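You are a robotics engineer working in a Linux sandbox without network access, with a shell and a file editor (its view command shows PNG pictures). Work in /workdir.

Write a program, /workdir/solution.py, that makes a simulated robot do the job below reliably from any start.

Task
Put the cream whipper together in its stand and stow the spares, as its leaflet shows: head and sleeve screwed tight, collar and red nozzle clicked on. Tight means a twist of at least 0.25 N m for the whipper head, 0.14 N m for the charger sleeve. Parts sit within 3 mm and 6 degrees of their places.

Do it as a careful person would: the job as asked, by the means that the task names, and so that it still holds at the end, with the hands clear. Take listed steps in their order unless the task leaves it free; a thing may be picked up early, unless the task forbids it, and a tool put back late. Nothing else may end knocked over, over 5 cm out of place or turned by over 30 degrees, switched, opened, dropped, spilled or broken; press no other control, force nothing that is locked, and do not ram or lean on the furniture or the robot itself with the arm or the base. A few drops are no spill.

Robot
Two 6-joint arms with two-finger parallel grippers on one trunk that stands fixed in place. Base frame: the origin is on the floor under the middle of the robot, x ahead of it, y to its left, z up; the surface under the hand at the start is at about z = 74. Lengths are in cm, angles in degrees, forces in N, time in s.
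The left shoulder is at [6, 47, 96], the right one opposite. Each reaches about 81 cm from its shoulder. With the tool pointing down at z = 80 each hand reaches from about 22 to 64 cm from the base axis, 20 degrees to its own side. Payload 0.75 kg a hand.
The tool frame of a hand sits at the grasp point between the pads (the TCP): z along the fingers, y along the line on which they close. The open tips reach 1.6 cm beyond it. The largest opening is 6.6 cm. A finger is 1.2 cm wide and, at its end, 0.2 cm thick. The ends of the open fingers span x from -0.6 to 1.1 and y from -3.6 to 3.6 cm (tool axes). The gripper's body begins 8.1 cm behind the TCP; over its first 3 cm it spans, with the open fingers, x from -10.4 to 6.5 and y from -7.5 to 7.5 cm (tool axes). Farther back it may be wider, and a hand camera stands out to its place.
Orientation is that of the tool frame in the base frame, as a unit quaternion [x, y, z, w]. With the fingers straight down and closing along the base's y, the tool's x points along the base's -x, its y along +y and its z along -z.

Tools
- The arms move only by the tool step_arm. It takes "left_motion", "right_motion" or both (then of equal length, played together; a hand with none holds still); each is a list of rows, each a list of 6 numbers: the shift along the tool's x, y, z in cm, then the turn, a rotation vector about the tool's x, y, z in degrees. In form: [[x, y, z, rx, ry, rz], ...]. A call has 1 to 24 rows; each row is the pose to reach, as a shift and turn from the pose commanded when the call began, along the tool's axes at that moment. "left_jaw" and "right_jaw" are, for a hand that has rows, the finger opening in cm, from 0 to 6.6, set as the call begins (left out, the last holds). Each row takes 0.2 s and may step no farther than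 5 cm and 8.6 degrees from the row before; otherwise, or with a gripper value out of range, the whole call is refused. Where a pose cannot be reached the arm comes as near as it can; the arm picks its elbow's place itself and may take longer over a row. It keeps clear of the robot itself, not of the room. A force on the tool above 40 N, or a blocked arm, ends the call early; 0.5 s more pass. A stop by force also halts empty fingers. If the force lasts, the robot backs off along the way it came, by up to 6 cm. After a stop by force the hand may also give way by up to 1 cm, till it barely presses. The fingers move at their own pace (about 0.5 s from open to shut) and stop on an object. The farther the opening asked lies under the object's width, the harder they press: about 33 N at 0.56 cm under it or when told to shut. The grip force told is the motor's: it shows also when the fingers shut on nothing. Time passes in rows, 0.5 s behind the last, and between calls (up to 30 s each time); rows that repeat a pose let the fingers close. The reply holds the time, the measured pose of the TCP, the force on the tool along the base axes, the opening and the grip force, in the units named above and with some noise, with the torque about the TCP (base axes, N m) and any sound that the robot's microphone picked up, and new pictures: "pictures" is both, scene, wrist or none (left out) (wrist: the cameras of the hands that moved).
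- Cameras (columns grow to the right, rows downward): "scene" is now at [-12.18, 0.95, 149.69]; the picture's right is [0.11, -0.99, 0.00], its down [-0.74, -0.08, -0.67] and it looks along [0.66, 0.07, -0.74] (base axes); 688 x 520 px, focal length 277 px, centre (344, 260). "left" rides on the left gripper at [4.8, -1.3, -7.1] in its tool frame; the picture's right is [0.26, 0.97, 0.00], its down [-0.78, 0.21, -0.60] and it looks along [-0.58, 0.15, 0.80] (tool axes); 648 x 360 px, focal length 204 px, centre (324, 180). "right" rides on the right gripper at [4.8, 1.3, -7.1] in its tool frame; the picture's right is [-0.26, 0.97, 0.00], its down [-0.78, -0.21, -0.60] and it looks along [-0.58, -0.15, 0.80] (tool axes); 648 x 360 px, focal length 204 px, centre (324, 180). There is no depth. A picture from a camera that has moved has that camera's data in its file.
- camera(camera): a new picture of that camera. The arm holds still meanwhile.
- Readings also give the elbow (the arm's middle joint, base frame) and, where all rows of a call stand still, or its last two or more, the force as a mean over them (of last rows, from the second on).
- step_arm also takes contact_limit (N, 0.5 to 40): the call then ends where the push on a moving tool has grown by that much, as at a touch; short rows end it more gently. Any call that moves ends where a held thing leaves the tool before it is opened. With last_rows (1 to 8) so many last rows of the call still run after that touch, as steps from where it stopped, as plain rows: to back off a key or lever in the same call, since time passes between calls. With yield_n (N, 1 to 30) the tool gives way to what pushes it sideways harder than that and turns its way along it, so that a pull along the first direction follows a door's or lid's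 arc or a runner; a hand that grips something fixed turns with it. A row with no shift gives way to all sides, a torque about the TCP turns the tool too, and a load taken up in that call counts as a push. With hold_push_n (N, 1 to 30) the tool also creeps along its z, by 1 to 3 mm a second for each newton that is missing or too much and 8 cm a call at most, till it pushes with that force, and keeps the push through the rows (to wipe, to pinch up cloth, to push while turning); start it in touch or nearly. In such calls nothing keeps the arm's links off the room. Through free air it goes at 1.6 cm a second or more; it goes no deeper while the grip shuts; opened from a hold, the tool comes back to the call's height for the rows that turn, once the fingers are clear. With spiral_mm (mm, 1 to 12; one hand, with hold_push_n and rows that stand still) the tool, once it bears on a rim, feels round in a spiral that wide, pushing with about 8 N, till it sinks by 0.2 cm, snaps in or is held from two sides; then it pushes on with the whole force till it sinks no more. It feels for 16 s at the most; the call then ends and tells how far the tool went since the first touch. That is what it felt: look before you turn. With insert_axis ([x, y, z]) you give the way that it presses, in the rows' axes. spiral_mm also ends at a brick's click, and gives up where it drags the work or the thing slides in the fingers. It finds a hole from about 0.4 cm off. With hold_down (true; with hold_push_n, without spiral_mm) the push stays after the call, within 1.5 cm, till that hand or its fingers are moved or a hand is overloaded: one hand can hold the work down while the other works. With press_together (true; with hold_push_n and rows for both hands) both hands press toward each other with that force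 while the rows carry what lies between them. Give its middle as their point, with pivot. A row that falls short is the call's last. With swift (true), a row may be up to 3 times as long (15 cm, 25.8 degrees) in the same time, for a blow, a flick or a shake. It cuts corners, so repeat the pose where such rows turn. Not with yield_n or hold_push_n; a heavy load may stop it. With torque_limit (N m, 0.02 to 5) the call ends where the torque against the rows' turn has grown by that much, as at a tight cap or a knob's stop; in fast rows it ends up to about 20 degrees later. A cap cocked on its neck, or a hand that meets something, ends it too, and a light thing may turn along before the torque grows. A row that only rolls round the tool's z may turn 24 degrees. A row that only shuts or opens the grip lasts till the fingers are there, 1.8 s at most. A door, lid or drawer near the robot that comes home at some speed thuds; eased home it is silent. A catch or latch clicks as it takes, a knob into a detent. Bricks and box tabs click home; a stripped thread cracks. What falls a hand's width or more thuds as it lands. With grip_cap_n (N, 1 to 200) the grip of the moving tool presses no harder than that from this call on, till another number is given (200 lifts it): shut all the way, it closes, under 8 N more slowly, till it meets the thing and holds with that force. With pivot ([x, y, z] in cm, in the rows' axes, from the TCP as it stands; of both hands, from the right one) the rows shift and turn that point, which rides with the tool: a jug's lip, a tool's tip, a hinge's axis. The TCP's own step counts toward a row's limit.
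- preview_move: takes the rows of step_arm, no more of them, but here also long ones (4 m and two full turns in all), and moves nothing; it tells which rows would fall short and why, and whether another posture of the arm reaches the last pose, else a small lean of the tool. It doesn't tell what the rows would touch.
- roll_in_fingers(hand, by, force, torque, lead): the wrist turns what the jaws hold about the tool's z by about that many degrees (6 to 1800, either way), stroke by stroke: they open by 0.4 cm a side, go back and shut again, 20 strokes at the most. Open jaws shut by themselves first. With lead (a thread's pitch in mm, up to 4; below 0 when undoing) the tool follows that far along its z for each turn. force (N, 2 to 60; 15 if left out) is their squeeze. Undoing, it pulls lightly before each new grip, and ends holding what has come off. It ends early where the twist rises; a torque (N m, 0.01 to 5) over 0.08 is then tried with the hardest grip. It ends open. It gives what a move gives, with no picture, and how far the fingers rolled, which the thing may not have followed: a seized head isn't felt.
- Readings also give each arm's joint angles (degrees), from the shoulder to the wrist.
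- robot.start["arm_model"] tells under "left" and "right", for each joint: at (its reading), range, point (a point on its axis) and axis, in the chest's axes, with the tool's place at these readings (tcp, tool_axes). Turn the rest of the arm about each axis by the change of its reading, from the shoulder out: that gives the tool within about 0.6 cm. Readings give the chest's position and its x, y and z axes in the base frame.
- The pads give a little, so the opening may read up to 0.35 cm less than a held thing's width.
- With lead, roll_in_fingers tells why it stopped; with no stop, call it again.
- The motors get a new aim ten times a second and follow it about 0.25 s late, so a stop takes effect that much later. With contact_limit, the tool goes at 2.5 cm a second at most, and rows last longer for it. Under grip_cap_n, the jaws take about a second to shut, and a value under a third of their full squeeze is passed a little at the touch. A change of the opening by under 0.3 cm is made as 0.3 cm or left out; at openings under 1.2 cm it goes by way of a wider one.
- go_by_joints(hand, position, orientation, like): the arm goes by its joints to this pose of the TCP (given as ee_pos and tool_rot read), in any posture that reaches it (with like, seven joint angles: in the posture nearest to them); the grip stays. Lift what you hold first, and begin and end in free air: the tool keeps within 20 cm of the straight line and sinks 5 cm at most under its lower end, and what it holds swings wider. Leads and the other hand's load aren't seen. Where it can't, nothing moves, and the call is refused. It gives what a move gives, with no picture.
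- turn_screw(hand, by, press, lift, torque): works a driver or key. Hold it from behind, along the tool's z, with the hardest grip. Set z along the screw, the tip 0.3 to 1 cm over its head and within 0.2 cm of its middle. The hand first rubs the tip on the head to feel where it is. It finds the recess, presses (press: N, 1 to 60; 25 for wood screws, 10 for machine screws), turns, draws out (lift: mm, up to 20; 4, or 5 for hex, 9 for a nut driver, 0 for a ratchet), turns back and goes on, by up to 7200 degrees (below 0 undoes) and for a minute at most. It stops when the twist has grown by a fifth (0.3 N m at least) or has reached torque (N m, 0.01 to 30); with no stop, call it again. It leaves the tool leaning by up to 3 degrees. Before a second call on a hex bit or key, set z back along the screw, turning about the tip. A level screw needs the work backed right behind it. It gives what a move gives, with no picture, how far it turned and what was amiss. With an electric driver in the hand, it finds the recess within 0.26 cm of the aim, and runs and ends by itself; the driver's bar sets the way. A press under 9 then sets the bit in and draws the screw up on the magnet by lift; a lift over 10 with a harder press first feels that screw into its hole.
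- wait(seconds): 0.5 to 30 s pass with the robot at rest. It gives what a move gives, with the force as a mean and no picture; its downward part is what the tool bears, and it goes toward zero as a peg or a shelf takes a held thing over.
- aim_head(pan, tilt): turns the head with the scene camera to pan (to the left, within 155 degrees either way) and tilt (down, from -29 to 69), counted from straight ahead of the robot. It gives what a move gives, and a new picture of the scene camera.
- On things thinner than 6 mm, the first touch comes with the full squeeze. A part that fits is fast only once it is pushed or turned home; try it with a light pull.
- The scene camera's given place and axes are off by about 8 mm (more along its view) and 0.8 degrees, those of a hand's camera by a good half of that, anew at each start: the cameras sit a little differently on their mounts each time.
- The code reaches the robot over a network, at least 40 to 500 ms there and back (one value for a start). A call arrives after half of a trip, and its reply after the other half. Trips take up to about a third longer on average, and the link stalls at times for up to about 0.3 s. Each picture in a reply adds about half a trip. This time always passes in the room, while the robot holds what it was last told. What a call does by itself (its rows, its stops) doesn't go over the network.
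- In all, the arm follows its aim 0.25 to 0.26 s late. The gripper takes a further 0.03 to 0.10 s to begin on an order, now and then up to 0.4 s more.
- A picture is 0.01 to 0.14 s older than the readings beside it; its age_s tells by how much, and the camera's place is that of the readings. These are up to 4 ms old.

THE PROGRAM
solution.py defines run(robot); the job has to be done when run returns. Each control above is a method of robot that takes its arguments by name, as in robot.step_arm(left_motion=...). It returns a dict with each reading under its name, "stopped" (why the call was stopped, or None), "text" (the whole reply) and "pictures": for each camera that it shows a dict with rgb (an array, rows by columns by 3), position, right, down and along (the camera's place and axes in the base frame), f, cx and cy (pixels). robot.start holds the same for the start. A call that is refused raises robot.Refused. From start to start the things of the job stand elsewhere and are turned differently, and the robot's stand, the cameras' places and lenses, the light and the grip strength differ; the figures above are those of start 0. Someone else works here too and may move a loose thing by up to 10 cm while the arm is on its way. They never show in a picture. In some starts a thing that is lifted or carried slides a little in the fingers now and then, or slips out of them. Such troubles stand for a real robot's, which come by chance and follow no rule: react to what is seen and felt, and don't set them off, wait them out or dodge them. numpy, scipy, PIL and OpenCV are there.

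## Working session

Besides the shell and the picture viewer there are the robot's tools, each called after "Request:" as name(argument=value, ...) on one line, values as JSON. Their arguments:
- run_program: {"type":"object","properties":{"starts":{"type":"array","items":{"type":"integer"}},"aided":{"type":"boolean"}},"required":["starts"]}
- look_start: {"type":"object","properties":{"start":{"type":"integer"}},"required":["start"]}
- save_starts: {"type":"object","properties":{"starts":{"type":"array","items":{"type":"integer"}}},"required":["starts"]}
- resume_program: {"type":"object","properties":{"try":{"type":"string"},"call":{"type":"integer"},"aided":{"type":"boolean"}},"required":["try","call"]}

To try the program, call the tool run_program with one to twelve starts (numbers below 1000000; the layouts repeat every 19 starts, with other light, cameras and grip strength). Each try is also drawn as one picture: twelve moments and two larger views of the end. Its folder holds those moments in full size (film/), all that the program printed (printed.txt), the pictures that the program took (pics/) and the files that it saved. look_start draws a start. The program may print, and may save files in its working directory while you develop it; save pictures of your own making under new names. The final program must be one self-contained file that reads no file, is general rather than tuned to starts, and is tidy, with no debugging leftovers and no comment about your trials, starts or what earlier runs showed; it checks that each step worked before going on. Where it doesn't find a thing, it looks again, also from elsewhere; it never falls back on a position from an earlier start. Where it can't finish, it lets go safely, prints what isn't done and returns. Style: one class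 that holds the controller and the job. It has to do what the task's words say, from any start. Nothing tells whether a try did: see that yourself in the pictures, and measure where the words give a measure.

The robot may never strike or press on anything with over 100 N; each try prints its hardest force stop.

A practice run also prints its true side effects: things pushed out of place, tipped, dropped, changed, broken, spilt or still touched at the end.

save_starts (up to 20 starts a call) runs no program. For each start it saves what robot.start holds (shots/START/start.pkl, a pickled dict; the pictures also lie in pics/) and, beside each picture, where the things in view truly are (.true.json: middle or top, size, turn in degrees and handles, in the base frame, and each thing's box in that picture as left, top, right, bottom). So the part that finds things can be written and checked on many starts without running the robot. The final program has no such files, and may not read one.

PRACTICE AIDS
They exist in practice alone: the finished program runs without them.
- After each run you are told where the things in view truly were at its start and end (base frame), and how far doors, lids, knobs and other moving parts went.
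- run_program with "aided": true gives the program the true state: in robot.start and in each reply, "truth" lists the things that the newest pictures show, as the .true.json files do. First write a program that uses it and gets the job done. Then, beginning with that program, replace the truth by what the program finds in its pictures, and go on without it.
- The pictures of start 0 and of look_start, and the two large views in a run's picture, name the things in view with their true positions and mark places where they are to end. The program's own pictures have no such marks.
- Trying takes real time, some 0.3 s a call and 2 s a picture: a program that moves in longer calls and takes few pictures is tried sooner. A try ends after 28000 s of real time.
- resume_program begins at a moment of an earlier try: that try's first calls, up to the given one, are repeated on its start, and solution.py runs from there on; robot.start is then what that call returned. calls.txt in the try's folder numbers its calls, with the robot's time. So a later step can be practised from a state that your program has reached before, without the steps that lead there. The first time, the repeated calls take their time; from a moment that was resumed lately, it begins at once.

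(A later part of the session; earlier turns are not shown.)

```bash
cd /workdir; sed -n 1,520p dev/whip.py
```

```text
"""Puts a cream whipper together in its stand and stows the spares, with two soft arms.

Lengths are in cm, angles in degrees, forces in N.  A pose is a pair (position, rotation matrix).
A part's own frame has its origin in the middle of its foot and its z along its axis.
"""
from contextlib import suppress
from itertools import product
from types import SimpleNamespace as Record

import cv2
import numpy as np
from scipy.spatial.transform import Rotation

X, Y, Z = np.eye(3)
DOWN = np.diag([-1.0, 1.0, -1.0])
NUDGES = np.vstack([np.zeros(6), np.eye(6)])
TABLE = 74.0
TABLETOP = TABLE * Z, np.eye(3)
FAINT = 0.012

# ---------------------------------------------------------------- the robot
UPPER_ARM = np.array([5.955, 0.0, 30.0])
FOREARM = 30.0
HAND = 19.975
JOINT_LOW = np.array([-100, -95, 20, -168, 12, -170.0])
JOINT_HIGH = np.array([125, 68, 165, 168, 121, 170.0])
ERROR_SPREAD = [1.5, 0.4, 0.4, 4, 4, 4, 0.02, 0.02, 0.02, 0.12, 0.12, 0.12, 0.4, 0.4, 0.3, 0.25, 0.25, 0.01]
STIFFNESS = np.array([43, 265, 227, 78, 37, 10.4])
JOINT_SCATTER = np.array([0.06, 0.03, 0.07, 0, 0, 0.03])
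DEAD_BAND = np.array([0.29, 0.66, 0.36, 0.13, 0.09, 0.37])
MOUNTS = {"left": ([4.842, -1.303, -7.035], [-31.19, -24.02, 72.40]),
          "right": ([4.825, 1.377, -7.204], [-25.72, -33.39, 100.83])}
# Straight pieces of a finger's outline: both ends (y counts from the jaw), the bright side, samples.
FINGER_EDGES = [([-0.238, 0.024, 1.2], [-2.415, 0.630, -4.8], 1, 14),
                ([0.7, -0.005, 1.487], [0.1, -0.005, 1.487], 1, 4),
                ([1.7, 2.085, -2.8], [0.892, 0.326, 1.2], 1, 12),
                ([1.0, 0.717, -5.662], [1.5, 0.717, -5.662], -1, 5),
                ([1.737, 0.666, -5.15], [1.116, 0.600, -4.5], -1, 5)]
# Convex pieces of a finger by their corners: z, distance from the jaw, half width.
FINGER_PIECES = [[(1.49, 0, 0.49), (1.49, 0.2, 0.49), (-5, 0.65, 2.84), (-4.4, 2.8, 1.68)],
                 [(z, out, half) for z, half in ((-4.1, 1.6), (-4.9, 2.4), (-5.5, 2.65), (-6.4, 2.3))
                  for out in (0.6, 3.2)] + [(-8.1, 0.8, 1.7), (-8.1, 3.4, 1.7)]]
WIDE = 6.6
ROOM = 0.8
PAD = np.array([0.33, 0, 1.1])
# Balls that cover the gripper's body in the tool frame: x, y, z, radius.
BODY_BALLS = ([(x, y, -9.5, 1.7) for x in (-1.7, 2.3) for y in (-6.3, -3.8, -1.3, 1.3, 3.8, 6.3)]
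              + [(5.1, y, -7.6, 1.7) for y in (-1.3, 1.3)]
              + [(x, y, z, 2.3) for x, z in ((-7.2, -11.6), (-9.7, -11.2), (-4.8, -14)) for y in (-1, 1)]
              + [(0, 0, z, 3.4) for z in (-12.5, -16, -20)])
PARKED = np.array([0.0, -35, 115, 0, 90, 0])
SURVEY = {"left": [[-14, -4, 116, 26, 76, -98], [2, -24, 132, 6, 74, -82], [14, -2, 114, -34, 48, -138],
                   [48, -20, 134, -46, 50, -68], [60, -16, 130, -44, 70, -42], [70, 44, 46, -42, 88, -116],
                   [50, 48, 34, 18, 102, 52], [72, -6, 118, -22, 60, 88], [-10, -8, 116, 40, 42, 126]],
          "right": [[-6, -38, 154, 58, 20, 120], [-4, 4, 110, 28, 38, 140], [-4, 16, 96, 58, 62, 58],
                    [30, 32, 62, 44, 82, 58], [80, 34, 64, -44, 80, 104], [62, -26, 134, -34, 72, -22],
                    [34, -14, 134, -36, 20, -128], [64, 44, 38, -24, 90, -114], [38, 16, 88, -38, 74, -138],
                    [20, 28, 68, 8, 90, -70], [22, -20, 124, -24, 54, -68]]}
# A grip's tilts against a part's axis, and its spins about that axis.
TILTS = np.arange(-150, 151, 10.0)
SPINS = np.arange(0, 360, 10.0)
# The heights above its place on the table at which a part and the hand around it need room.
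ON_TABLE = (0, 1.5, 3)


def turn(vector):
    """The rotation matrix of a rotation vector, or of many."""
    return Rotation.from_rotvec(np.array(vector, float), degrees=True).as_matrix()


def turn_of(matrix):
    """The rotation vector of a rotation matrix, or of many."""
    return Rotation.from_matrix(matrix).as_rotvec(degrees=True)


def about(axis, angle):
    """Rotation matrices about one unit axis by any array of angles."""
    angle = np.radians(angle)[..., None, None]
    cross = np.array([[0, -axis[2], axis[1]], [axis[2], 0, -axis[0]], [-axis[1], axis[0], 0]])
    return np.eye(3) + np.sin(angle) * cross + (1 - np.cos(angle)) * (cross @ cross)


def norm(vectors):
    return np.sqrt(np.sum(np.square(vectors), axis=-1))


def unit(vectors):
    return vectors / np.maximum(norm(vectors), 1e-9)[..., None]


def angle_between(a, b):
    return np.degrees(np.arccos(np.clip(np.sum(unit(a) * unit(b), axis=-1), -1, 1)))


def heading(vector):
    return np.degrees(np.arctan2(vector[..., 1], vector[..., 0]))


def swing(a, b):
    """The least rotation that takes direction a to direction b."""
    axis = np.cross(a, b)
    if norm(axis) < 1e-6:
        axis = np.cross(a, X if abs(a[0]) < 0.8 else Y)
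    return turn(unit(axis) * angle_between(a, b))


def compose(a, b):
    """Pose b, given in the frame of pose a, in the frame that a is given in."""
    return a[0] + (a[1] @ np.asarray(b[0], float)[..., None])[..., 0], a[1] @ b[1]


def inverse(pose):
    back = np.swapaxes(pose[1], -1, -2)
    return -(back @ pose[0][..., None])[..., 0], back


def upright(place, yaw=0.0):
    """The pose of something that stands at a place."""
    return place, about(Z, yaw)


def downward(force):
    """A push straight down, as a force and a torque."""
    return np.r_[-force * Z, 0, 0, 0]


def disc(radius, step):
    """Level shifts on a grid, up to a radius."""
    ticks = np.arange(-int(radius / step), int(radius / step) + 1) * step
    shifts = np.array(list(product(ticks, ticks, [0.0])))
    return shifts[norm(shifts) <= radius]


def project(view, points):
    """Pixels of points in a picture; what lies behind the camera lands far outside."""
    local = (points - view.pose[0]) @ view.pose[1]
    return local[..., :2] / np.maximum(local[..., 2:], 1e-3) * view.f + view.centre


def rays(view, pixels):
    flat = (pixels - view.centre) / view.f
    return unit(np.concatenate([flat, np.ones_like(flat[..., :1])], -1) @ view.pose[1].T)


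def sample(image, pixels):
    """An image's values between its pixels, for any array of places."""
    flat = np.clip(pixels.reshape(-1, 2), -9, 9999).astype(np.float32)
    padded = np.concatenate([flat, np.zeros((256 - len(flat) % 256, 2), np.float32)])
    values = cv2.remap(image, padded.reshape(-1, 256, 2), None, cv2.INTER_LINEAR,
                       borderMode=cv2.BORDER_REPLICATE)
    return values.reshape(len(padded), -1)[:len(flat)].reshape(pixels.shape[:-1] + image.shape[2:])


def tint_of(colours):
    """How bright, how red and how blue colours are, as logarithms."""
    return np.log(colours + np.float32(8)) @ np.float32([[1 / 3, 1, 0], [1 / 3, -1, -1], [1 / 3, 0, 1]])


def peak(curves, index):
    """The place of each curve's peak near the given index, finer than its samples."""
    index = np.clip(index, 1, curves.shape[1] - 2)
    before, at, after = (curves[np.arange(len(curves)), index + k] for k in (-1, 0, 1))
    return index + np.clip(0.5 * (before - after) / np.minimum(before - 2 * at + after, -1e-9), -1, 1)


def lathe(*outline, bore=0.0, mouths="", at=(0, 0)):
    """A turned piece: its outline by (z, radius) from the foot up, and the ends at which a bore opens."""
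    z, r = np.array([(outline[0][0], 0), *outline, (outline[-1][0], 0)], float).T
    return Record(z=z, r=r, bore=bore, mouths=mouths, at=np.array([*at, 0.0]),
                  top=np.array([*at, z[-1]]), bound=np.hypot(r.max(), np.ptp(z) / 2))


def shape_of(*pieces, plate=None, extra=(), weight=0.0):
    """A shape of turned pieces, maybe on a plate (half length, half width, height), with its edges worked out.

    rims are points on fixed edges: place, tangent, and the normals of both faces.  flanks are
    rings (axis point, radius, outward and upward part of the normal) that an outline may touch."""
    rims, flanks, solids = [], [], list(extra)
    for piece in pieces:
        z, r = piece.z, piece.r
        normals = unit(np.column_stack([np.diff(z), -np.diff(r)]))
        rings = [(z[k], r[k], normals[k - 1], normals[k]) for k in range(1, len(z) - 1)]
        rings += [(z[end], piece.bore, normals[end], (-1, 0))
                  for end, mouth in ((0, "foot"), (-1, "top")) if mouth in piece.mouths]
        spacing = 0.1 + 0.07 * piece.bound
        for height, radius, *faces in rings:
            for out in about(Z, np.linspace(0, 360, int(6.3 * radius / spacing) + 4, endpoint=False)) @ X:
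                rims.append([piece.at + radius * out + height * Z, np.cross(Z, out),
                             *(face[0] * out + face[1] * Z for face in faces)])
        for k in np.flatnonzero(np.diff(z) > 0):
            count = int((z[k + 1] - z[k]) / spacing + 0.7)
            flanks += [(*piece.at[:2], z[k] + share * (z[k + 1] - z[k]), r[k] + share * (r[k + 1] - r[k]), *normals[k])
                       for share in (np.arange(count) + 0.5) / count]
            solids.append((*piece.at[:2], z[k], z[k + 1], 0, 0, max(r[k:k + 2])))
    if plate:
        solids.append((0, 0, 0, plate[2], *plate[:2], 0))
        for out, height in product((X, Y, -X, -Y), (0, plate[2])):
            along = np.cross(Z, out)
            rims += [[(out + share * along) * plate + height * Z, along, out, Z if height else -Z]
                     for share in np.linspace(-0.9, 0.9, int(3 * abs(along @ plate)))]
    ring = about(Z, np.arange(15, 360, 30)) @ X
    corners = np.vstack([[x, y, z] + np.sign(ring) * [half_x, half_y, 0] + radius * ring
                         for x, y, *levels, half_x, half_y, radius in solids for z in levels])
    knobs = [solid for solid in solids if solid[0] or solid[1]]
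    height, span = corners[:, 2].max(), norm(corners[:, :2]).max()
    return Record(pieces=pieces, plate=plate, rims=np.array(rims), flanks=np.reshape(flanks, (-1, 6)), solids=solids,
                  corners=corners, height=height, span=span, bound=np.hypot(span, height / 2), weight=weight,
                  knobs=knobs)


def step_of(kind, host, seat, rim, caught, slack, score, clear=None, lowest=0.1, click=False, press=None, thread=None):
    """A step of the leaflet.  seat is the place of the part's foot on its host.

    Above the seat, the part hangs free at clear, may bear on a rim at rim, and is surely in below caught; the hand
    needs room down to lowest.  slack is the part's play to the sides, and score how well its edges match once it is in.
    press is the height and the opening at which the fingertips can press it home."""
    return Record(kind=kind, host=host, seat=seat, rim=rim, caught=caught, slack=slack, score=score, clear=clear or rim,
                  rises=(lowest, rim, (clear or rim) + 2.2), click=click, press=press, thread=thread)


ATTITUDES = np.array([swing(Z, unit(lean + Z)) @ about(Z, roll) @ DOWN
                      for lean in disc(1.3, 0.3) for roll in np.arange(0, 360, 20)])

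# ---------------------------------------------------------------- the things
CUP = lathe((1.4, 3.45), (3.4, 3.45), bore=3.17, mouths="top", at=(-6.5, 0))
TUBES = [lathe((1.4, 1.27), (4.6, 1.27), bore=1.05, mouths="top", at=(x, 2.6)) for x in (1.07, 5.07, 9.07)]
PEGS = [lathe((1.4, 0.39), (2.25, 0.39), at=(x, -2.6)) for x in (2.55, 7.57)]
INLET = lathe((2.4, 1.2), (5.2, 1.2), bore=1.0, mouths="top", at=(1.47, 0))
OUTLET = lathe((2.4, 0.69), (3.4, 0.69), bore=0.39, mouths="top", at=(-1.75, 0))
STAND = shape_of(CUP, *TUBES, *PEGS, plate=(11.2, 5.2, 1.35))
FLASK = shape_of(lathe((0, 2.7), (0.12, 2.92), (0.35, 3), (9.1, 3), (9.8, 2.52), (11.5, 2.52), bore=2.23, mouths="top"),
                 weight=3.0)
SEAL = shape_of(lathe((0, 2.0), (0.8, 2.1), (0.8, 2.5), (1.1, 2.5), bore=1.68, mouths="top foot"))
HEAD = shape_of(lathe((0, 3), (2.4, 3)), INLET, OUTLET, extra=[(0, 3.7, 0, 2.8, 0, 0.75, 0.4)])
PIN = shape_of(lathe((0, 0.25), (0.88, 0.25), (0.88, 0.6), (1.7, 0.6)))
COLLAR = shape_of(lathe((0, 1.05), (2.03, 1.05), (2.03, 0.45), (2.65, 0.45), (2.8, 0.33), bore=0.8, mouths="foot"))
NOZZLE = shape_of(lathe((0, 0.84), (1.15, 0.84), (2.2, 0.5), (2.57, 0.5), bore=0.6, mouths="foot"))
CHARGER = shape_of(lathe((0, 0.43), (0.7, 0.43), (1.6, 0.9), (5.8, 0.9), (6.3, 0.56), (6.5, 0.15)))
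SLEEVE = shape_of(lathe((0, 1.55), (5.78, 1.55), (6, 1.3), bore=1.32, mouths="foot"))
BLOCK = shape_of(*[lathe((1, 1.38), (4, 1.38), bore=1.08, mouths="top", at=(x, 0)) for x in (-8, -4, 0, 4)],
                 lathe((1, 0.7), (2, 0.7), at=(8.45, 0)), plate=(11, 2.5, 1))
BOTTLE = shape_of(lathe((0, 2.4), (10, 2.4), (12.8, 1.2), (15, 1.2), (15, 1.45), (16, 1.45), bore=0.8, mouths="top"))
JIGGER = shape_of(lathe((0, 1.75), (3.4, 0.8), (7.5, 2.05), bore=1.9, mouths="top"))
LEAFLET = shape_of(plate=(15.2, 21, 0.1), extra=[(-0.3 * deep, 0, -deep - 4, 0, 15.2 - 0.9 * deep, 21, 0)
                                                 for deep in (0, 4, 8, 12)])
UNSEEN = shape_of(extra=[(55, -15, 0, 16.5, 35, 75, 0), (76.5, -15, 0, 27, 13.5, 75, 0)])
OFF_MAP = shape_of(extra=[(55, -75, 0, 16.5, 35, 20, 0)])
DECK = shape_of(extra=[(0, 0, 3, 10.2, 18.3, 62, 0), (6, 47, 10, 20, 0, 0, 9), (6, -47, 10, 20, 0, 0, 9)])

# Each kind's shape, its tint against the table (brightness, red, blue), how well its edges usually match,
# how many there are, and the tilts at which it can rest.
KINDS = {name: Record(shape=shape, tint=np.array(tint), score=score, count=count, rests=rests)
         for name, shape, tint, score, count, rests in [
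    ("block", BLOCK, (-0.2, 0.25, -0.5), 0.42, 1, [0]),
    ("stand", STAND, (-1.25, 0.04, -0.06), 0.4, 1, [0]),
    ("brown bottle", BOTTLE, (-1.45, 0.3, -0.35), 0.45, 1, [0]),
    ("yellow bottle", BOTTLE, (-0.95, 0.2, -1.1), 0.35, 1, [0]),
    ("blue bottle", BOTTLE, (-1.15, 0, 0.3), 0.35, 1, [0]),
    ("jigger", JIGGER, (-1, 0.2, -1.1), 0.5, 1, [0]),
    ("flask", FLASK, (-0.4, 0, 0), 0.58, 1, [0, 90]),
    ("head", HEAD, (-1, 0, 0), 0.55, 1, [0]),
    ("seal", SEAL, (-0.3, 0.55, -0.5), 0.7, 1, [0, 180]),
    ("red nozzle", NOZZLE, (-0.8, 1.05, -0.2), 0.5, 1, [105, 0]),
    ("blue nozzle", NOZZLE, (-1, -0.4, 0.5), 0.55, 1, [0, 105]),
    ("clear bottle", BOTTLE, (-0.4, 0, -0.05), 0.32, 1, [0]),
    ("sleeve", SLEEVE, (0.1, 0, 0), 0.55, 1, [90, 0, 180]),
    ("charger", CHARGER, (-0.5, 0, 0), 0.55, 4, [0, 90]),
    ("pin", PIN, (-0.7, 0.25, -0.8), 0.4, 1, [0, 90, 180]),
    ("collar", COLLAR, (-0.3, 0, 0), 0.35, 1, [90, 0]),
    ("white nozzle", NOZZLE, (-0.2, 0, 0), 0.38, 1, [0, 105])]}
# Each part's width between the fingers, the squeeze, and where it may be pinched, the best place first
# (height on the part, depth along the fingers, offset from its axis).
GRIPS = {name: Record(width=width, open=min(width + ROOM, WIDE), force=force, pinches=pinches)
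         for name, width, force, *pinches in [
    ("flask", 6.0, 200, (6.8, 0.9)),
    ("seal", 0.95, 15, (0.95, 1.1, 2.09), (0.95, 1.1, -2.09)),
    ("head", 6.0, 200, (1.3, 0.9)),
    ("pin", 1.2, 200, (1.48, 1.15), (1.1, 1.35)),
    ("collar", 2.1, 200, (1.2, 1.05), (1.2, 1.3)),
    ("charger", 1.8, 200, (5.0, 0.8), (5.0, 1.25), (3.6, 1.25), (2.3, 1.25)),
    ("sleeve", 3.1, 200, (4.7, 0.85), (5.0, 1.25), (3.0, 1.2), (1.2, 1.2)),
    *[(colour + " nozzle", 1.68, 200, (0.85, 1.15), (0.8, 1.33)) for colour in ("red", "white", "blue")]]}
# The leaflet's steps.
STEPS = [
    step_of("flask", "stand", CUP.at + 1.4 * Z, rim=2.0, caught=1.2, slack=0.2, score=0.4),
    step_of("seal", "flask", 10.7 * Z, rim=0.8, caught=0.62, slack=0.2, score=0.62, lowest=0.7, press=(1.1, 4.0)),
    step_of("head", "flask", 10.2 * Z, rim=1.6, caught=1.1, slack=0.16, score=0.4,
            thread=Record(pitch=0.233, twist=0.25, press=32, lift=2.5, across=(2.65, 5.11))),
    step_of("pin", "head", OUTLET.top - 0.88 * Z, rim=0.88, caught=0.55, slack=0.13, score=0.3),
    step_of("collar", "head", OUTLET.at + 2.6 * Z, rim=0.82, caught=0.5, slack=0.11, score=0.23, clear=1.65,
            click=True, press=(2.03, 1.3)),
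    step_of("red nozzle", "head", OUTLET.at + 4.65 * Z, rim=0.8, caught=0.5, slack=0.15, score=0.35,
            click=True, press=(2.5, 0.5)),
    step_of("charger", "head", INLET.at + 2.4 * Z, rim=1.6, caught=0.7, slack=0.3, score=0.35, clear=2.8),
    step_of("sleeve", "head", INLET.top - 1.4 * Z, rim=1.4, caught=0.95, slack=0.11, score=0.4, clear=5.1,
            thread=Record(pitch=0.15, twist=0.14, press=19, lift=0, across=None)),
    step_of("white nozzle", "stand", PEGS[0].at + 1.4 * Z, rim=0.85, caught=0.45, slack=0.18, score=0.29),
    step_of("blue nozzle", "stand", PEGS[1].at + 1.4 * Z, rim=0.85, caught=0.45, slack=0.18, score=0.29),
    *[step_of("charger", "stand", tube.at + 1.4 * Z, rim=2.0, caught=0.9, slack=0.3, score=0.31, clear=3.2)
      for tube in TUBES]]
TURNS = 3
LEVELS = {"stand": TABLE, "flask": TABLE + 1.4, "head": TABLE + 11.6}
# The table as a map, at a height at which every part has some body.
CELL = 0.2
GROUND = np.stack(np.meshgrid(np.arange(20, 78, CELL), np.arange(-58, 56, CELL), TABLE + 0.9), -1)[:, :, 0]


class Whipper:
    """The controller of both arms and the job that they do."""

    def __init__(self, robot):
        self.robot = robot
        self.reply = robot.start
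        self.arms = []
        for name, side in (("left", -1), ("right", 1)):
            arm = Record(name=name, side=side, shoulder=np.array([6.0, -47.0 * side, 96.0]),
                         errors=np.zeros(18), mount=np.zeros(6), push=np.zeros(6), point=np.zeros(3),
                         jaw=WIDE, held=None, grip=None, width=0.0)
            self.read(arm)
            arm.aim = self.forward(arm, arm.q + self.lead(arm, arm.q))
            self.arms.append(arm)
        self.things = [Record(kind="deck", shape=DECK, pose=TABLETOP, host=None)]
        self.unknown = []
        self.inland = []
        self.doubtful = []
        self.lost = []
        self.snaps = 0
        self.thud = False
        self.last_seen = {}
        self.chance = np.random.default_rng(0)

    # ------------------------------------------------------------ kinematics
    @staticmethod
    def chain(arm, q):
        """Elbow, wrist, tool position and tool rotation, seen from the shoulder, for joint angles (..., 6)."""
        q = np.moveaxis(np.asarray(q, float), -1, 0)
        waist = about(Z, arm.side * q[0])
        elbow = waist @ about(Y, q[1]) @ UPPER_ARM
        forearm = waist @ about(Y, q[1] + q[2])
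        wrist = elbow + FOREARM * forearm[..., 2]
        tool = forearm @ about(Z, arm.side * q[3]) @ about(Y, q[4]) @ about(Z, arm.side * q[5])
        return elbow, wrist, wrist + HAND * tool[..., 2], tool

    def forward(self, arm, q):
        """Where the robot takes its tool to be at these joint readings."""
        place, rotation = self.chain(arm, q)[2:]
        return arm.shoulder + place, rotation

    @staticmethod
    def footing(arm, errors):
        """Where an arm truly stands.  Its errors are those of six joints, the camera's mount and the footing."""
        return arm.shoulder + errors[..., 12:15], turn(errors[..., 15:])

    def tool(self, arm, q=None, errors=None):
        """Where the tool truly is at these joint readings."""
        errors = arm.errors if errors is None else errors
        return compose(self.footing(arm, errors), self.chain(arm, (arm.q if q is None else q) + errors[..., :6])[2:])

    def joints_for(self, arm, pose):
        """The joint readings that truly put the tool at a pose, or at many."""
        pose = compose(inverse(self.footing(arm, arm.errors)), pose)
        wrist = pose[0] - HAND * pose[1][..., 2]
        upper = norm(UPPER_ARM)
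        span = np.clip(norm(wrist), 1.0, upper + FOREARM - 1e-6)
        slope = np.degrees(np.arctan2(norm(wrist[..., :2]), wrist[..., 2]))
        first = slope - np.degrees(np.arccos((upper ** 2 + span ** 2 - FOREARM ** 2) / (2 * upper * span)))
        second = slope + np.degrees(np.arccos((FOREARM ** 2 + span ** 2 - upper ** 2) / (2 * FOREARM * span)))
        first = first - angle_between(UPPER_ARM, Z)
        rest = np.swapaxes(about(Z, heading(wrist)) @ about(Y, second), -1, -2) @ pose[1]
        return np.stack([arm.side * heading(wrist), first, second - first, arm.side * heading(rest[..., 2]),
                         angle_between(rest[..., 2], Z), arm.side * heading(rest[..., 2, :] * [-1, 1, 1])],
                        -1) - arm.errors[:6]

    @staticmethod
    def leeway(q):
        """How far joint angles lie inside the range in which the arm works well."""
        return np.minimum(q - JOINT_LOW, JOINT_HIGH - q).min(-1)

    # ------------------------------------------------------------ moving
    def read(self, arm):
        """Takes the joint angles from the last reply, sharpened by the finer reading of the tool's pose."""
        q = np.delete(np.array(self.reply[arm.name + "_joint angles"], float), 2)
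        place, rotation = self.forward(arm, q + 0.1 * NUDGES)
        told = Rotation.from_quat(self.reply[arm.name + "_tool_rot"]).as_matrix()
        miss = np.hstack([5 * (place - self.reply[arm.name + "_ee_pos"]), 0.5 * turn_of(rotation @ told.T)])
        slope = (miss[1:] - miss[0]) / 0.1
        arm.q = q - np.linalg.solve(slope @ slope.T + np.eye(6), slope @ miss[0])
        arm.opening = self.reply[arm.name + "_opening"]

    def call(self, control, **arguments):
        try:
            reply = getattr(self.robot, control)(**arguments)
        except self.robot.Refused as refusal:
            raise RuntimeError(f"the robot refused a call: {refusal}") from refusal
        if "left_ee_pos" in reply:
            self.reply = reply
            for arm in self.arms:
                self.read(arm)
        sounds = "".join(line for line in reply["text"].split("\n") if "heard" in line)
        self.snaps += "snap" in sounds
        self.thud |= "thud" in sounds
        return reply

    def lead(self, arm, q, push=np.zeros(6)):
        """How far the soft joints have to be aimed ahead to bear their weight and to push.

        push is a force and a torque (N m) along the base axes, at the arm's point of work."""
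        elbow, wrist, place, rotation = self.chain(arm, (q + arm.errors[:6])[..., None, :] + 0.01 * NUDGES)
        push = np.asarray(push)[..., None, :]
        work = (0.06 * elbow[..., 2] + 0.08 * wrist[..., 2] + 0.4 * rotation[..., 2, 2]
                + 0.01 * ((place + rotation @ arm.point) * push[..., :3]).sum(-1))
        if arm.held:
            work += 0.01 * arm.held.shape.weight * place[..., 2]
        turned = 0.5 * np.cross(rotation[..., :1, :, :], rotation, axis=-2).sum(-1)
        work += (turned * push[..., 3:]).sum(-1)
        return np.degrees(np.degrees(work[..., 1:] - work[..., :1]) / 0.01 / STIFFNESS)

    def play(self, arm, aims, **options):
        """Sends tool poses as rows, with more between where a step is too long.  Tells whether all ran as asked."""
        poses = [arm.aim]
        for pose in zip(*aims):
            shift, rotation = pose[0] - poses[-1][0], turn_of(pose[1] @ poses[-1][1].T)
            count = int(max(norm(shift) / 4.9, norm(rotation) / 8.4)) + 1
            poses += [(pose[0] - share * shift, turn(-share * rotation) @ pose[1])
                      for share in np.arange(count)[::-1] / count]
        for first in range(1, len(poses), 24):
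            chunk = poses[first:first + 24]
            moves = [compose(inverse(arm.aim), pose) for pose in chunk]
            rows = [np.r_[shift, turn_of(rotation)].tolist() for shift, rotation in moves]
            reply = self.call("step_arm", **{arm.name + "_motion": rows}, **options)
            arm.aim = chunk[-1]
            if reply["stopped"] or "short by" in reply["text"]:
                arm.aim, arm.push = self.forward(arm, arm.q + self.lead(arm, arm.q)), np.zeros(6)
            if arm.held and ("left the tool" in reply["text"] or arm.opening < 0.3 * arm.width):
                thing, arm.held = arm.held, None
                if not thing.host:
                    self.forget(thing, self.tool(arm)[0])
                raise RuntimeError(f"the {thing.kind} slipped out of the fingers")
            if arm.aim is not chunk[-1]:
                return False
        return True

    def follow(self, arm, path, push=None, **options):
        """Drives the joint readings along a path, leading each joint by its friction's dead band.

        With a push the arm is in touch, and the push grows to that on the way.  Without one it ends in
        free air, where what remains of the error tells what the motors truly aim at.  They take up a new
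        aim only after a clear step, so the last rows step within the shoulder's dead band."""
        path = np.atleast_2d(path)
        pushes = np.linspace(arm.push, np.zeros(6) if push is None else push, len(path) + 1)[1:]
        lean = np.clip(np.diff(np.vstack([arm.q, path]), axis=0) / 0.01, -1, 1)
        aims = path + lean * DEAD_BAND + self.lead(arm, path, pushes)
        if push is None:
            rest = aims[-1] - lean[-1] * DEAD_BAND * [1, 1, 1, 0, 0, 1]
            aims = np.vstack([aims, aims[-1], rest + np.outer([0.35, -0.1], NUDGES[2]) * np.copysign(1, lean[-1, 1])])
        arm.push = pushes[-1]
        ran = self.play(arm, self.forward(arm, aims), **options)
        if ran and push is None:
            miss = np.clip(path[-1] - arm.q, -3, 3)
            arm.aim = self.forward(arm, aims[-1] - miss * np.clip(np.abs(miss), 0.35, 0.6))
        return ran

    def pace(self, arm, path, speed):
        """Rows along a dense joint path: gentle at both ends, and no longer than speed (cm a row) between."""
        (place, rotation), bends = self.forward(arm, path), np.abs(np.diff(path, axis=0)).max(1)
        if bends.max() > 90:
            raise RuntimeError(f"the {arm.name} wrist would have to flip over")
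        turned = norm(turn_of(np.swapaxes(rotation[:-1], 1, 2) @ rotation[1:]))
        effort = np.max([norm(np.diff(place, axis=0)) / speed, turned / min(6.8, 4 * speed), bends / 10], axis=0)
        clock = np.concatenate([[0], np.cumsum(effort + 1e-9)])
        count = int(np.ceil(clock[-1] + min(1.5, clock[-1])))
        steps = np.minimum(1, np.minimum(0.6 * np.arange(1, count + 1), 0.3 * np.arange(count, 0, -1) + 0.05))
        ticks = np.cumsum(steps) / steps.sum() * clock[-1]
        return np.stack([np.interp(ticks, clock, angles) for angles in path.T], 1)

    def line(self, arm, start, end, count=12):
        """Joint readings along the straight way between two tool poses."""
        share = np.linspace(0, 1, count)[:, None]
        return self.joints_for(arm, (start[0] + share * (end[0] - start[0]),
                                     turn(share * turn_of(end[1] @ start[1].T)) @ start[1]))

    def slide(self, arm, pose, speed=1.0, push=None, **options):
        """Moves the tool straight to a pose."""
        path = self.line(arm, self.tool(arm), pose)
        if self.leeway(path[1:]).min() < min(-8, self.leeway(path[0])):
            raise RuntimeError(f"the {arm.name} arm can't make a straight move")
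        goal = self.sparing(arm, path[-1])
        path = np.where(goal == arm.q, goal, path + np.linspace(0, goal - path[-1], len(path)))
        return self.follow(arm, self.pace(arm, path, speed), push, **options)

    def sparing(self, arm, goal):
        """A posture that brings the point of work to the same place, but spares sticky joints small moves."""
        place, rotation = self.tool(arm, goal + 0.01 * NUDGES)
        place = place + rotation @ arm.point
        slope = np.hstack([(place[1:] - place[0]) * [1, 1, 0.5], 0.07 * turn_of(rotation[1:] @ rotation[0].T)]) / 0.01
        choices = []
        for still in product((False, True), (False, True), (False, True), [False], [False], (False, True)):
            still = np.array(still)
            q = np.where(still, arm.q, goal)
            q[~still] -= np.linalg.lstsq(slope[~still].T, (q - goal) @ slope, rcond=0.01)[0]
            choices.append((np.sum(((q - goal) @ slope) ** 2) + np.sum(JOINT_SCATTER[~still] ** 2), q))
        return min(choices, key=lambda choice: choice[0])[1]

    def settle(self, arm, pose, within=0.05, tries=5):
        """Nudges the tool in free air until it rests at a pose; its height counts less."""
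        for tried in range(tries):
            place, rotation = self.tool(arm)
            miss = place - pose[0] + (rotation - pose[1]) @ arm.point
            if norm(miss * [1, 1, 0.4]) < within * (1 + tried / 3) and norm(turn_of(rotation @ pose[1].T)) < 1.5:
                break
            self.slide(arm, pose)

    def set_jaw(self, arm, opening, force=200, rows=2):
        """Opens or shuts the fingers while the arm holds still."""
        arm.jaw = float(np.clip(opening, 0, WIDE))
        still = np.tile(arm.aim[0], (rows, 1)), np.tile(arm.aim[1], (rows, 1, 1))
        self.play(arm, still, grip_cap_n=force, **{arm.name + "_jaw": arm.jaw})

    # ------------------------------------------------------------ keeping clear
    @staticmethod
```

```bash
cd /workdir; sed -n 520,900p dev/whip.py
```

```text
    @staticmethod
    def hand_balls(opening):
        """Balls over the fingers and the gripper's body, in the tool frame."""
        balls = []
        for depth in (0, 0.5, 1.1, 1.8, 2.6, 3.5, 4.5, 5.5, 6.6, 8.0):
            wedge = min(depth, 6.8)
            for out, half in ((0.1 * wedge, 0.5 + 0.34 * wedge), (0.2 + 0.44 * wedge, 0.5 + 0.24 * wedge)):
                across = (-half, 0, half) if depth < 3 else np.linspace(-half, half, 4)
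                balls += [(0.33 + x, side * (opening / 2 + out), 1.52 - depth, 0.03 * depth)
                          for x in across for side in (-1, 1)]
        return np.array(balls + BODY_BALLS)

    def load_balls(self, thing, grip):
        """Balls over a held thing, in the tool frame."""
        shape = thing.shape
        heights = np.linspace(0, shape.height, 2 + int(shape.height / 1.5))
        rim = about(Z, np.arange(0, 360, 45)) @ X * shape.span
        points = (rim[:, None] + np.outer(heights, Z)).reshape(-1, 3)
        return np.column_stack([grip[0] + points @ grip[1].T, np.zeros(len(points))])

    def arm_balls(self, arm, q, on_tool):
        """Centres (postures, balls, 3) and radii of the balls over a whole arm."""
        elbow, wrist, place, rotation = self.chain(arm, np.atleast_2d(q) + arm.errors[:6])
        foot = self.footing(arm, arm.errors)
        share = np.linspace(0, 0.88, 7)[:, None]
        centres = np.concatenate([place[:, None] + on_tool[:, :3] @ np.swapaxes(rotation, 1, 2),
                                  elbow[:, None] + share * (wrist - elbow)[:, None]], 1)
        return foot[0] + centres @ foot[1].T, np.concatenate([on_tool[:, 3], np.full(len(share), 3.8)])

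    @staticmethod
    def distance_to(thing, points, knobs_only=False):
        """How far points lie outside the solids of a thing, or just those beside its axis."""
        local = (points - thing.pose[0]) @ thing.pose[1]
        least = np.full(points.shape[:-1], 99.0)
        for x, y, low, high, half_x, half_y, radius in thing.shape.knobs if knobs_only else thing.shape.solids:
            over_x, over_y = np.abs(local[..., 0] - x) - half_x, np.abs(local[..., 1] - y) - half_y
            aside = (np.hypot(np.maximum(over_x, 0), np.maximum(over_y, 0))
                     + np.minimum(np.maximum(over_x, over_y), 0) - radius)
            above = np.maximum(low - local[..., 2], local[..., 2] - high)
            least = np.minimum(least, np.hypot(np.maximum(aside, 0), np.maximum(above, 0))
                               + np.minimum(np.maximum(aside, above), 0))
        return least

    def gaps(self, arm, q, opening=None, work=None, partner=None):
        """The gaps (up to 5 cm) between an arm with its load and each thing around, by thing and posture.

        With a part to work on, that part doesn't count, the fingertips may graze the table, and
        gaps count for less the farther they are from the fingers."""
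        on_tool = self.hand_balls(arm.opening if opening is None else opening)
        if arm.held and not work:
            on_tool = np.vstack([on_tool, self.load_balls(arm.held, arm.grip)])
        centres, radii = self.arm_balls(arm, q, on_tool)
        bulk = np.minimum(radii, 1.8) * bool(work)

        def least(gaps):
            return ((np.minimum(gaps, 5.0) + 0.35 * bulk) / (1 + 1.6 * bulk)).min(-1)

        heights, far = centres[..., 2] - TABLE - radii, np.full(len(centres), least(5.0))
        rows = [least(np.where(bool(work) & (radii < 0.1), np.maximum(8 * heights, 0.14 + 0.3 * heights), heights))]
        for thing in self.things + self.unknown:
            near = norm(centres - self.middle(thing)) < thing.shape.bound + radii + 5
            rows.append(far)
            if near.any() and thing is not arm.held:
                distances = np.full(near.shape, 99.0)
                distances[near] = self.distance_to(thing, centres[near], thing is work)
                rows[-1] = least(distances - radii)
        if partner:
            theirs, their_radii = self.arm_balls(partner, partner.q, np.array([(0, 0, -2, 6), (-2, 0, -11, 11)]))
            for centre, radius in zip(theirs[0], their_radii):
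                near = norm(centres[:, 0] - centre).min() < 40
                rows.append(least(norm(centres - centre) - radii - radius) if near else far)
        return np.array(rows)

    def clearance(self, arm, q, opening=None, work=None):
        return self.gaps(arm, q, opening, work).min(0)

    def partner(self, arm):
        return self.arms[arm.side < 0]

    @staticmethod
    def middle(thing):
        return thing.pose[0] + thing.pose[1][:, 2] * thing.shape.height / 2

    def route(self, arm, goal):
        """A joint path to a posture that keeps a margin from each thing, or near its ends the room it has there."""
        ends = np.array([arm.q, goal])
        room = self.gaps(arm, ends, partner=self.partner(arm)) - 0.25
        room = np.minimum(room, np.maximum(room.min(0), 1))[:, None]

        def leg(a, b, margin):
            path = np.linspace(a, b, 2 + int((np.abs(b - a) / [1.5, 1.5, 2, 4, 4, 8]).max()))
            away = (np.abs(path[:, None] - ends) * [1, 1, 1, 0.3, 0.3, 0.1]).max(2)
            needed = np.minimum(margin, (room + 0.12 * away).min(2))
            for stride in (5, 1):
                if (self.gaps(arm, path[::stride], partner=self.partner(arm)) < needed[:, ::stride]).any():
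                    return None
            return path

        def raised(q, rise, back):
            return np.clip(q + [0, -back, back - rise, 0, rise, 0], JOINT_LOW + 1, JOINT_HIGH - 1)

        detours = [[]] + [[raised(ends.mean(0), rise, rise / 2)] for rise in (8, 16, 26)]
        detours += [[raised(arm.q, rise, back), raised(goal, rise, back)]
                    for rise, back in ((8, 8), (16, 14), (26, 24), (20, 40), (40, 40))]
        detours += [[raised(q, *self.chance.uniform([0, -5], 45)) + self.chance.normal(size=6) * [8, 0, 0, 0, 0, 0]
                     for q in ends] for _ in range(60)]
        for margin, stops in product((2.5, 1.0), detours):
            stops, legs = [arm.q, *stops, goal], []
            while len(legs) < len(stops) - 1 and (not legs or legs[-1] is not None):
                legs.append(leg(stops[len(legs)], stops[len(legs) + 1], margin))
            if legs[-1] is not None:
                return np.vstack(legs)
        raise RuntimeError(f"no free way for the {arm.name} arm")

    def travel(self, arm, goal):
        """Takes an arm through free air to a posture, with the other arm out of the way."""
        if goal is not PARKED:
            self.park(self.partner(arm))
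        for speed in (3.5, 2.0, 1.2):
            ran = self.follow(arm, self.pace(arm, self.route(arm, np.array(goal, float)), speed))
            if ran and np.abs(arm.q - goal).max() < 4:
                return
            if self.reply["stopped"]:
                self.lift(arm, 5)
                break
        raise RuntimeError(f"the {arm.name} arm is held up on its way")

    def park(self, arm):
        if np.abs(arm.q - PARKED).max() > 5:
            self.travel(arm, PARKED)

    # ------------------------------------------------------------ pictures and calibration
    def camera_pose(self, view, errors=None):
        """Where a hand's picture was truly taken, given the errors of its arm."""
        errors = view.arm.errors if errors is None else errors
        return compose(self.tool(view.arm, view.q, errors), self.mount_pose(view.arm, errors[..., 6:12]))

    @staticmethod
    def mount_pose(arm, errors):
        place, rotation = MOUNTS[arm.name]
        return place + errors[..., :3], turn(errors[..., 3:]) @ turn(rotation)

    def look(self, arm=None):
        """A new picture from a hand's camera, or from the head's."""
        name = arm.name if arm else "scene"
        picture = self.call("camera", camera=name)["pictures"][name]
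        axes = Rotation.from_matrix(np.column_stack([picture[key] for key in ("right", "down", "along")]))
        view = Record(arm=arm, rgb=np.ascontiguousarray(picture["rgb"]), f=picture["f"],
                      centre=np.array([picture["cx"], picture["cy"]]) - 0.5,
                      pose=(np.array(picture["position"]), axes.as_matrix()), q=arm and arm.q,
                      robot=[(each, each.q, each.opening) for each in self.arms])
        if arm:
            view.pose = self.camera_pose(view)
        return view

    def finger_outline(self, arm, view, mount):
        """Pixels along the open fingers' outline, and the normals toward its bright side."""
        eye = Record(pose=self.mount_pose(arm, mount), f=view.f, centre=view.centre)
        pixels, normals = [], []
        for side, (start, end, bright, count) in product((-1, 1), FINGER_EDGES):
            pixels.append(project(eye, (np.linspace(start, end, count) + Y * WIDE / 2) * [1, side, 1]))
            along = unit(pixels[-1][-1] - pixels[-1][0])
            normals.append(np.tile(side * bright * along[::-1] * [-1, 1], (count, 1)))
        return np.vstack(pixels), np.vstack(normals)

    def calibrate_mount(self, arm, views):
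        """Finds how a camera sits on its hand from the outline of the fingers, which all its pictures share."""
        stack = np.sort([view.rgb.max(2) for view in views], axis=0)
        image = cv2.GaussianBlur(stack[len(views) // 3:].mean(0).astype(np.float32), (0, 0), 0.8)
        for reach in (30, 20, 10, 5, 3, 3):
            pixels, normals = self.finger_outline(arm, views[0], arm.mount)
            steps = np.arange(-reach - 1, reach + 1.1, 0.5)
            values = sample(image, pixels[:, None] + normals[:, None] * steps[:, None])
            rise = values[:, 4:] - values[:, :-4]
            miss = steps[2] + 0.5 * peak(rise, (rise / (values[:, :-4] + (20 if reach > 5 else 1e4))).argmax(1))
            good = (rise.max(1) > 15) & (np.abs(pixels - views[0].centre) < views[0].centre - 3).all(1)
            slope = np.stack([((self.finger_outline(arm, views[0], arm.mount + 0.01 * step)[0] - pixels)
                               * normals).sum(1) / 0.01 for step in np.eye(6)], 1)
            change, prior = np.zeros(6), np.repeat([1.0, 0.5], 3) * reach / 3
            for scale in (1, 0.5, 0.25, 0.15):
                weight = good / (1 + ((miss - slope @ change) / (scale * reach)) ** 2)
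                change = np.linalg.solve((slope.T * weight) @ slope + np.diag(prior),
                                         slope.T @ (weight * miss) - prior * arm.mount)
            arm.mount = arm.mount + change
        if np.median(np.abs(miss)) > 0.8:
            raise RuntimeError(f"the {arm.name} camera doesn't show its fingers as expected")

    def open_pixels(self, view):
        """Where in a picture the robot itself doesn't stand in the way."""
        mask = np.ones(view.rgb.shape[:2], np.uint8)
        for arm, q, opening in view.robot:
            place, rotation = self.tool(arm, q)
            for side, piece in product((-1, 1), FINGER_PIECES):
                corners = [(0.35 + way * half, side * (opening / 2 + out), z)
                           for z, out, half in piece for way in (-1, 1)]
                corners = (place + np.array(corners) @ rotation.T - view.pose[0]) @ view.pose[1]
                if corners[:, 2].max() > 0.5:
                    pixels = corners[:, :2] / np.maximum(corners[:, 2:], 0.2) * view.f + view.centre
                    cv2.fillConvexPoly(mask, cv2.convexHull(np.round(pixels).astype(np.int32)), 0)
            if arm is not view.arm:
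                centres, radii = self.arm_balls(arm, q, np.array(BODY_BALLS))
                for centre, radius in zip(centres[0], radii):
                    if (centre - view.pose[0]) @ view.pose[1][:, 2] > radius + 1:
                        rim = about(unit(centre - view.pose[0]), np.arange(0, 360, 30)) @ unit(
                            np.cross(centre - view.pose[0], view.pose[1][:, 1]))
                        cv2.fillConvexPoly(mask, project(view, centre + radius * rim).astype(np.int32), 0)
        return cv2.erode(mask, np.ones((5, 5), np.uint8))

    def landmarks(self, views):
        """Spots that show in several pictures: their rough places, and rows (view, spot, u, v, size)."""
        finder = cv2.SIFT_create(900, contrastThreshold=0.018, enable_precise_upscale=True)
        spots = []
        for view in views:
            mask = cv2.erode(self.open_pixels(view), np.ones((7, 7), np.uint8))
            keys, looks = finder.detectAndCompute(cv2.cvtColor(view.rgb, cv2.COLOR_RGB2GRAY), mask)
            spots.append(Record(marks=np.array([(*key.pt, key.size) for key in keys]),
                                looks=np.sqrt(looks / looks.sum(1, keepdims=True))) if len(keys) > 12 else None)
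        links = []
        for i, j in product(range(len(views)), repeat=2):
            if i <= j or not spots[i] or not spots[j]:
                continue
            unlike = np.sqrt(np.maximum(2 - 2 * spots[i].looks @ spots[j].looks.T, 0))
            best, two = unlike.argmin(1), np.partition(unlike, 1, axis=1)
            kept = np.flatnonzero((two[:, 0] < 0.82 * two[:, 1]) & (unlike.argmin(0)[best] == np.arange(len(best))))
            a, b = spots[i].marks[kept, :2], spots[j].marks[best[kept], :2]
            plane = unit(np.cross(views[j].pose[0] - views[i].pose[0], rays(views[i], a)))
            near = np.abs((plane * rays(views[j], b)).sum(1)) < 0.2
            if near.sum() < 12:
                continue
            agree = cv2.findEssentialMat((a[near] - views[i].centre) / views[i].f,
                                         (b[near] - views[j].centre) / views[j].f,
                                         np.eye(3), cv2.RANSAC, 0.99, 0.006, 200)[1]
            if agree is not None and agree.sum() >= 11:
                links += [(two[k, 0], (i, k), (j, best[k])) for k in kept[near][agree[:, 0] > 0]]
        track_of = {}
        for _, a, b in sorted(links):
            first, second = track_of.setdefault(a, dict([a])), track_of.setdefault(b, dict([b]))
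            if not set(first) & set(second):
                first.update(second)
                track_of.update({member: first for member in second.items()})
        places, rows = [], []
        for track in {id(track): track for track in track_of.values()}.values():
            eyes = np.array([views[i].pose[0] for i in track])
            sights = np.array([rays(views[i], spots[i].marks[k, :2]) for i, k in track.items()])
            across = np.eye(3) - sights[:, :, None] * sights[:, None]
            if len(track) < 3 or np.linalg.eigvalsh(across.mean(0))[0] < 0.01:
                continue
            place = np.linalg.solve(across.sum(0), np.einsum("nij,nj->i", across, eyes))
            if angle_between(place - eyes, sights).max() < 12:
                rows += [(i, len(places), *spots[i].marks[k]) for i, k in track.items()]
                places.append(place)
        return np.array(places), np.array(rows)

    def calibrate(self, views):
        """Finds where the hands and their cameras truly are, against what the motors read."""
        for arm in self.arms:
            self.calibrate_mount(arm, [view for view in views if view.arm is arm])
            arm.errors[6:12] = arm.mount
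        for view in views:
            view.pose = self.camera_pose(view)
        places, rows = self.landmarks(views)
        if len(places) < 60:
            raise RuntimeError("too few landmarks to calibrate the arms")
        self.adjust(views, places, rows)

    def adjust(self, views, first_places, rows):
        """Finds the arms' errors by making all pictures agree on the landmarks."""
        places, tether = first_places.copy(), 30.0 ** -2
        seen_in, spot = rows[:, 0].astype(int), rows[:, 1].astype(int)
        # Unknowns: the errors of each arm, and a little play in each picture.
        expected = np.concatenate([np.pad(arm.mount, 6) for arm in self.arms] + [np.zeros(6 * len(views))])
        spread = np.concatenate([ERROR_SPREAD] * 2 + [np.repeat([0.015, 0.04], 3)] * len(views))
        errors = expected.copy()
        for sweep in range(16):
            miss, by_place = np.zeros((len(rows), 2)), np.zeros((len(rows), 2, 3))
            normal, pull = np.diag(spread ** -2.0), (expected - errors) / spread ** 2
            coupling = np.zeros((len(places), len(errors), 3))
            stray = np.zeros(len(rows))
            for i, view in enumerate(views):
                own, here = np.r_[18 * (view.arm.side > 0) + np.arange(18), 36 + 6 * i + np.arange(6)], seen_in == i
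                trials = errors[own] + np.vstack([np.zeros(len(own)), 1e-3 * np.eye(len(own))])
                eye, axes = compose(self.camera_pose(view, trials[:, :-6]), (trials[:, -6:-3], turn(trials[:, -3:])))
                pixels = project(Record(pose=(eye[:, None], axes), f=view.f, centre=view.centre), places[spot[here]])
                view.pose = eye[0], axes[0]
                blur = 0.25 + 0.04 * rows[here, 4]
                stray[here] = norm(rows[here, 2:4] - pixels[0]) / blur
                weight = 1 / blur / np.hypot(1, stray[here] / max(1.5, 40 * 0.6 ** sweep))
                miss[here] = (rows[here, 2:4] - pixels[0]) * weight[:, None]
                moved = project(view, places[spot[here]] + 1e-3 * np.eye(3)[:, None])
                by_place[here] = np.moveaxis(moved - pixels[0], 0, 2) * 1e3 * weight[:, None, None]
                by_error = np.moveaxis(pixels[1:] - pixels[0], 0, 2) * 1e3 * weight[:, None, None]
                normal[np.ix_(own, own)] += np.einsum("nki,nkj->ij", by_error, by_error)
                pull[own] += np.einsum("nki,nk->i", by_error, miss[here])
                coupling[np.ix_(spot[here], own)] += np.swapaxes(by_error, 1, 2) @ by_place[here]
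            firmness, place_pull = np.tile(tether * np.eye(3), (len(places), 1, 1)), tether * (first_places - places)
            np.add.at(firmness, spot, np.swapaxes(by_place, 1, 2) @ by_place)
            np.add.at(place_pull, spot, np.einsum("nki,nk->ni", by_place, miss))
            give = np.linalg.inv(firmness)
            passed = coupling @ give
            change = np.linalg.solve(normal - np.tensordot(passed, coupling, ([0, 2], [0, 2])),
                                     pull - np.einsum("nij,nj->i", passed, place_pull))
            places += np.clip(np.einsum("nij,nj->ni", give, place_pull - change @ coupling), -10, 10)
            errors += change
        if np.median(stray) > 2:
            raise RuntimeError("the pictures don't agree on where the arms are")
        self.arms[0].errors, self.arms[1].errors = errors[:18], errors[18:36]

    def survey(self):
        """Pictures of the whole table from both hands."""
        views = []
        for arm in self.arms:
            for posture in SURVEY[arm.name]:
                self.travel(arm, posture)
                self.call("wait", seconds=0.5)
                views.append(self.look(arm))
        return views

    # ------------------------------------------------------------ fitting shapes to pictures
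    @staticmethod
    def hidden_by(thing, points, eye):
        """Which points a thing hides from an eye."""
        start = (points - thing.pose[0]) @ thing.pose[1]
        way = unit(eye - points) @ thing.pose[1]
        hidden = np.zeros(len(points), bool)
        if thing.shape.plate:
            ahead = (thing.shape.plate[2] - start[:, 2]) / np.maximum(way[:, 2], 1e-6)
            hidden = (ahead > 0.1) & (np.abs(start + ahead[:, None] * way) < thing.shape.plate)[:, :2].all(1)
        for piece in thing.shape.pieces:
            offset = piece.at + Z * (piece.z[0] + piece.z[-1]) / 2 - start
            nearest = np.clip((offset * way).sum(1), 0, norm(eye - points))
            depth = piece.bound ** 2 - norm(offset - nearest[:, None] * way) ** 2
            near = (depth > 0) & ~hidden
            if near.any():
                half = np.sqrt(depth[near])
                steps = np.geomspace(np.maximum(nearest[near] - half, 0.1), nearest[near] + half + 0.1, 16)
                passed = start[near] - piece.at + steps[..., None] * way[near]
                hidden[near] = (norm(passed[..., :2]) < np.interp(passed[..., 2], piece.z, piece.r) - 0.02).any(0)
        return hidden

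    def contour(self, thing, eye, streaks=False):
        """Points and tangents along the edges of a thing that show from an eye, or also along its streaks of light."""
        shape, (place, rotation) = thing.shape, thing.pose
        local = (eye - place) @ rotation
        facing = np.einsum("nkj,nj->nk", shape.rims[:, 2:], unit(local - shape.rims[:, 0]))
        sharp = (shape.rims[:, 2] * shape.rims[:, 3]).sum(1) < 0.5
        edges = [shape.rims[np.where(sharp, facing.max(1) > 0.15, facing.prod(1) < 0), :2]]
        sight = local - shape.flanks[:, :3]
        radius, outward, upward = shape.flanks[:, 3:].T[..., None]
        grazing = (radius - upward / outward * sight[:, 2:]) / np.maximum(norm(sight[:, :2]), 1e-6)[:, None]
        toward = unit(sight * [1, 1, 0])
        for side in (-1, 1, -0.5, 0.5, -0.2, 0.2) if streaks else (-1, 1):
            angle = side * np.arccos(np.clip(grazing, -1, 1))
            out = np.cos(angle) * toward + np.sin(angle) * toward[:, [1, 0, 2]] * [-1, 1, 0]
            edges.append(np.stack([shape.flanks[:, :3] + radius * out, outward * Z - upward * out],
                                  1)[np.abs(grazing[:, 0]) < 0.95])
        edges = np.concatenate(edges) @ rotation.T
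        edges = edges[~self.hidden_by(thing, place + edges[:, 0], eye)]
        return place + edges[:, 0], edges[:, 1]

    def prepare(self, view):
        """Adds to a picture its slopes of tone, the run of its edges, and where the robot isn't in the way."""
        tone = cv2.GaussianBlur(view.rgb.astype(np.float32), (0, 0), 0.7)
        level = cv2.blur(tone.mean(2), (15, 15))[..., None] + 30
        view.slopes = [cv2.Scharr(tone, -1, *way, scale=1 / 32) / level for way in ((1, 0), (0, 1))]
        uu, vv, uv = (cv2.GaussianBlur(np.einsum("ijk,ijk->ij", view.slopes[a], view.slopes[b]) / 3, (0, 0), 0.6)
                      for a, b in ((0, 0), (1, 1), (0, 1)))
        shading = cv2.morphologyEx(uu + vv, cv2.MORPH_OPEN, np.ones((5, 5), np.uint8))
        view.open, view.covered = np.pad(self.open_pixels(view)[2:-2, 2:-2], 2), False
        energy = uu + vv + np.clip(1.5 * shading, 0, 6 * FAINT ** 2) + FAINT ** 2 / 2 + 2 * np.quantile(uu + vv, 0.3)
        view.grain = np.dstack([uu - vv, 2 * uv, energy]) * (view.open / energy)[..., None]
        return view

    def shows(self, view, points, but=()):
        """Which points nothing hides in a picture."""
        shown = self.in_sight(view, project(view, points))
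        for thing in self.things:
            if shown.any() and not any(thing is exempt for exempt in but):
                shown[shown] = ~self.hidden_by(thing, points[shown], view.pose[0])
        return shown

    def edges_in(self, view, thing, hidden_too=False, streaks=False):
```

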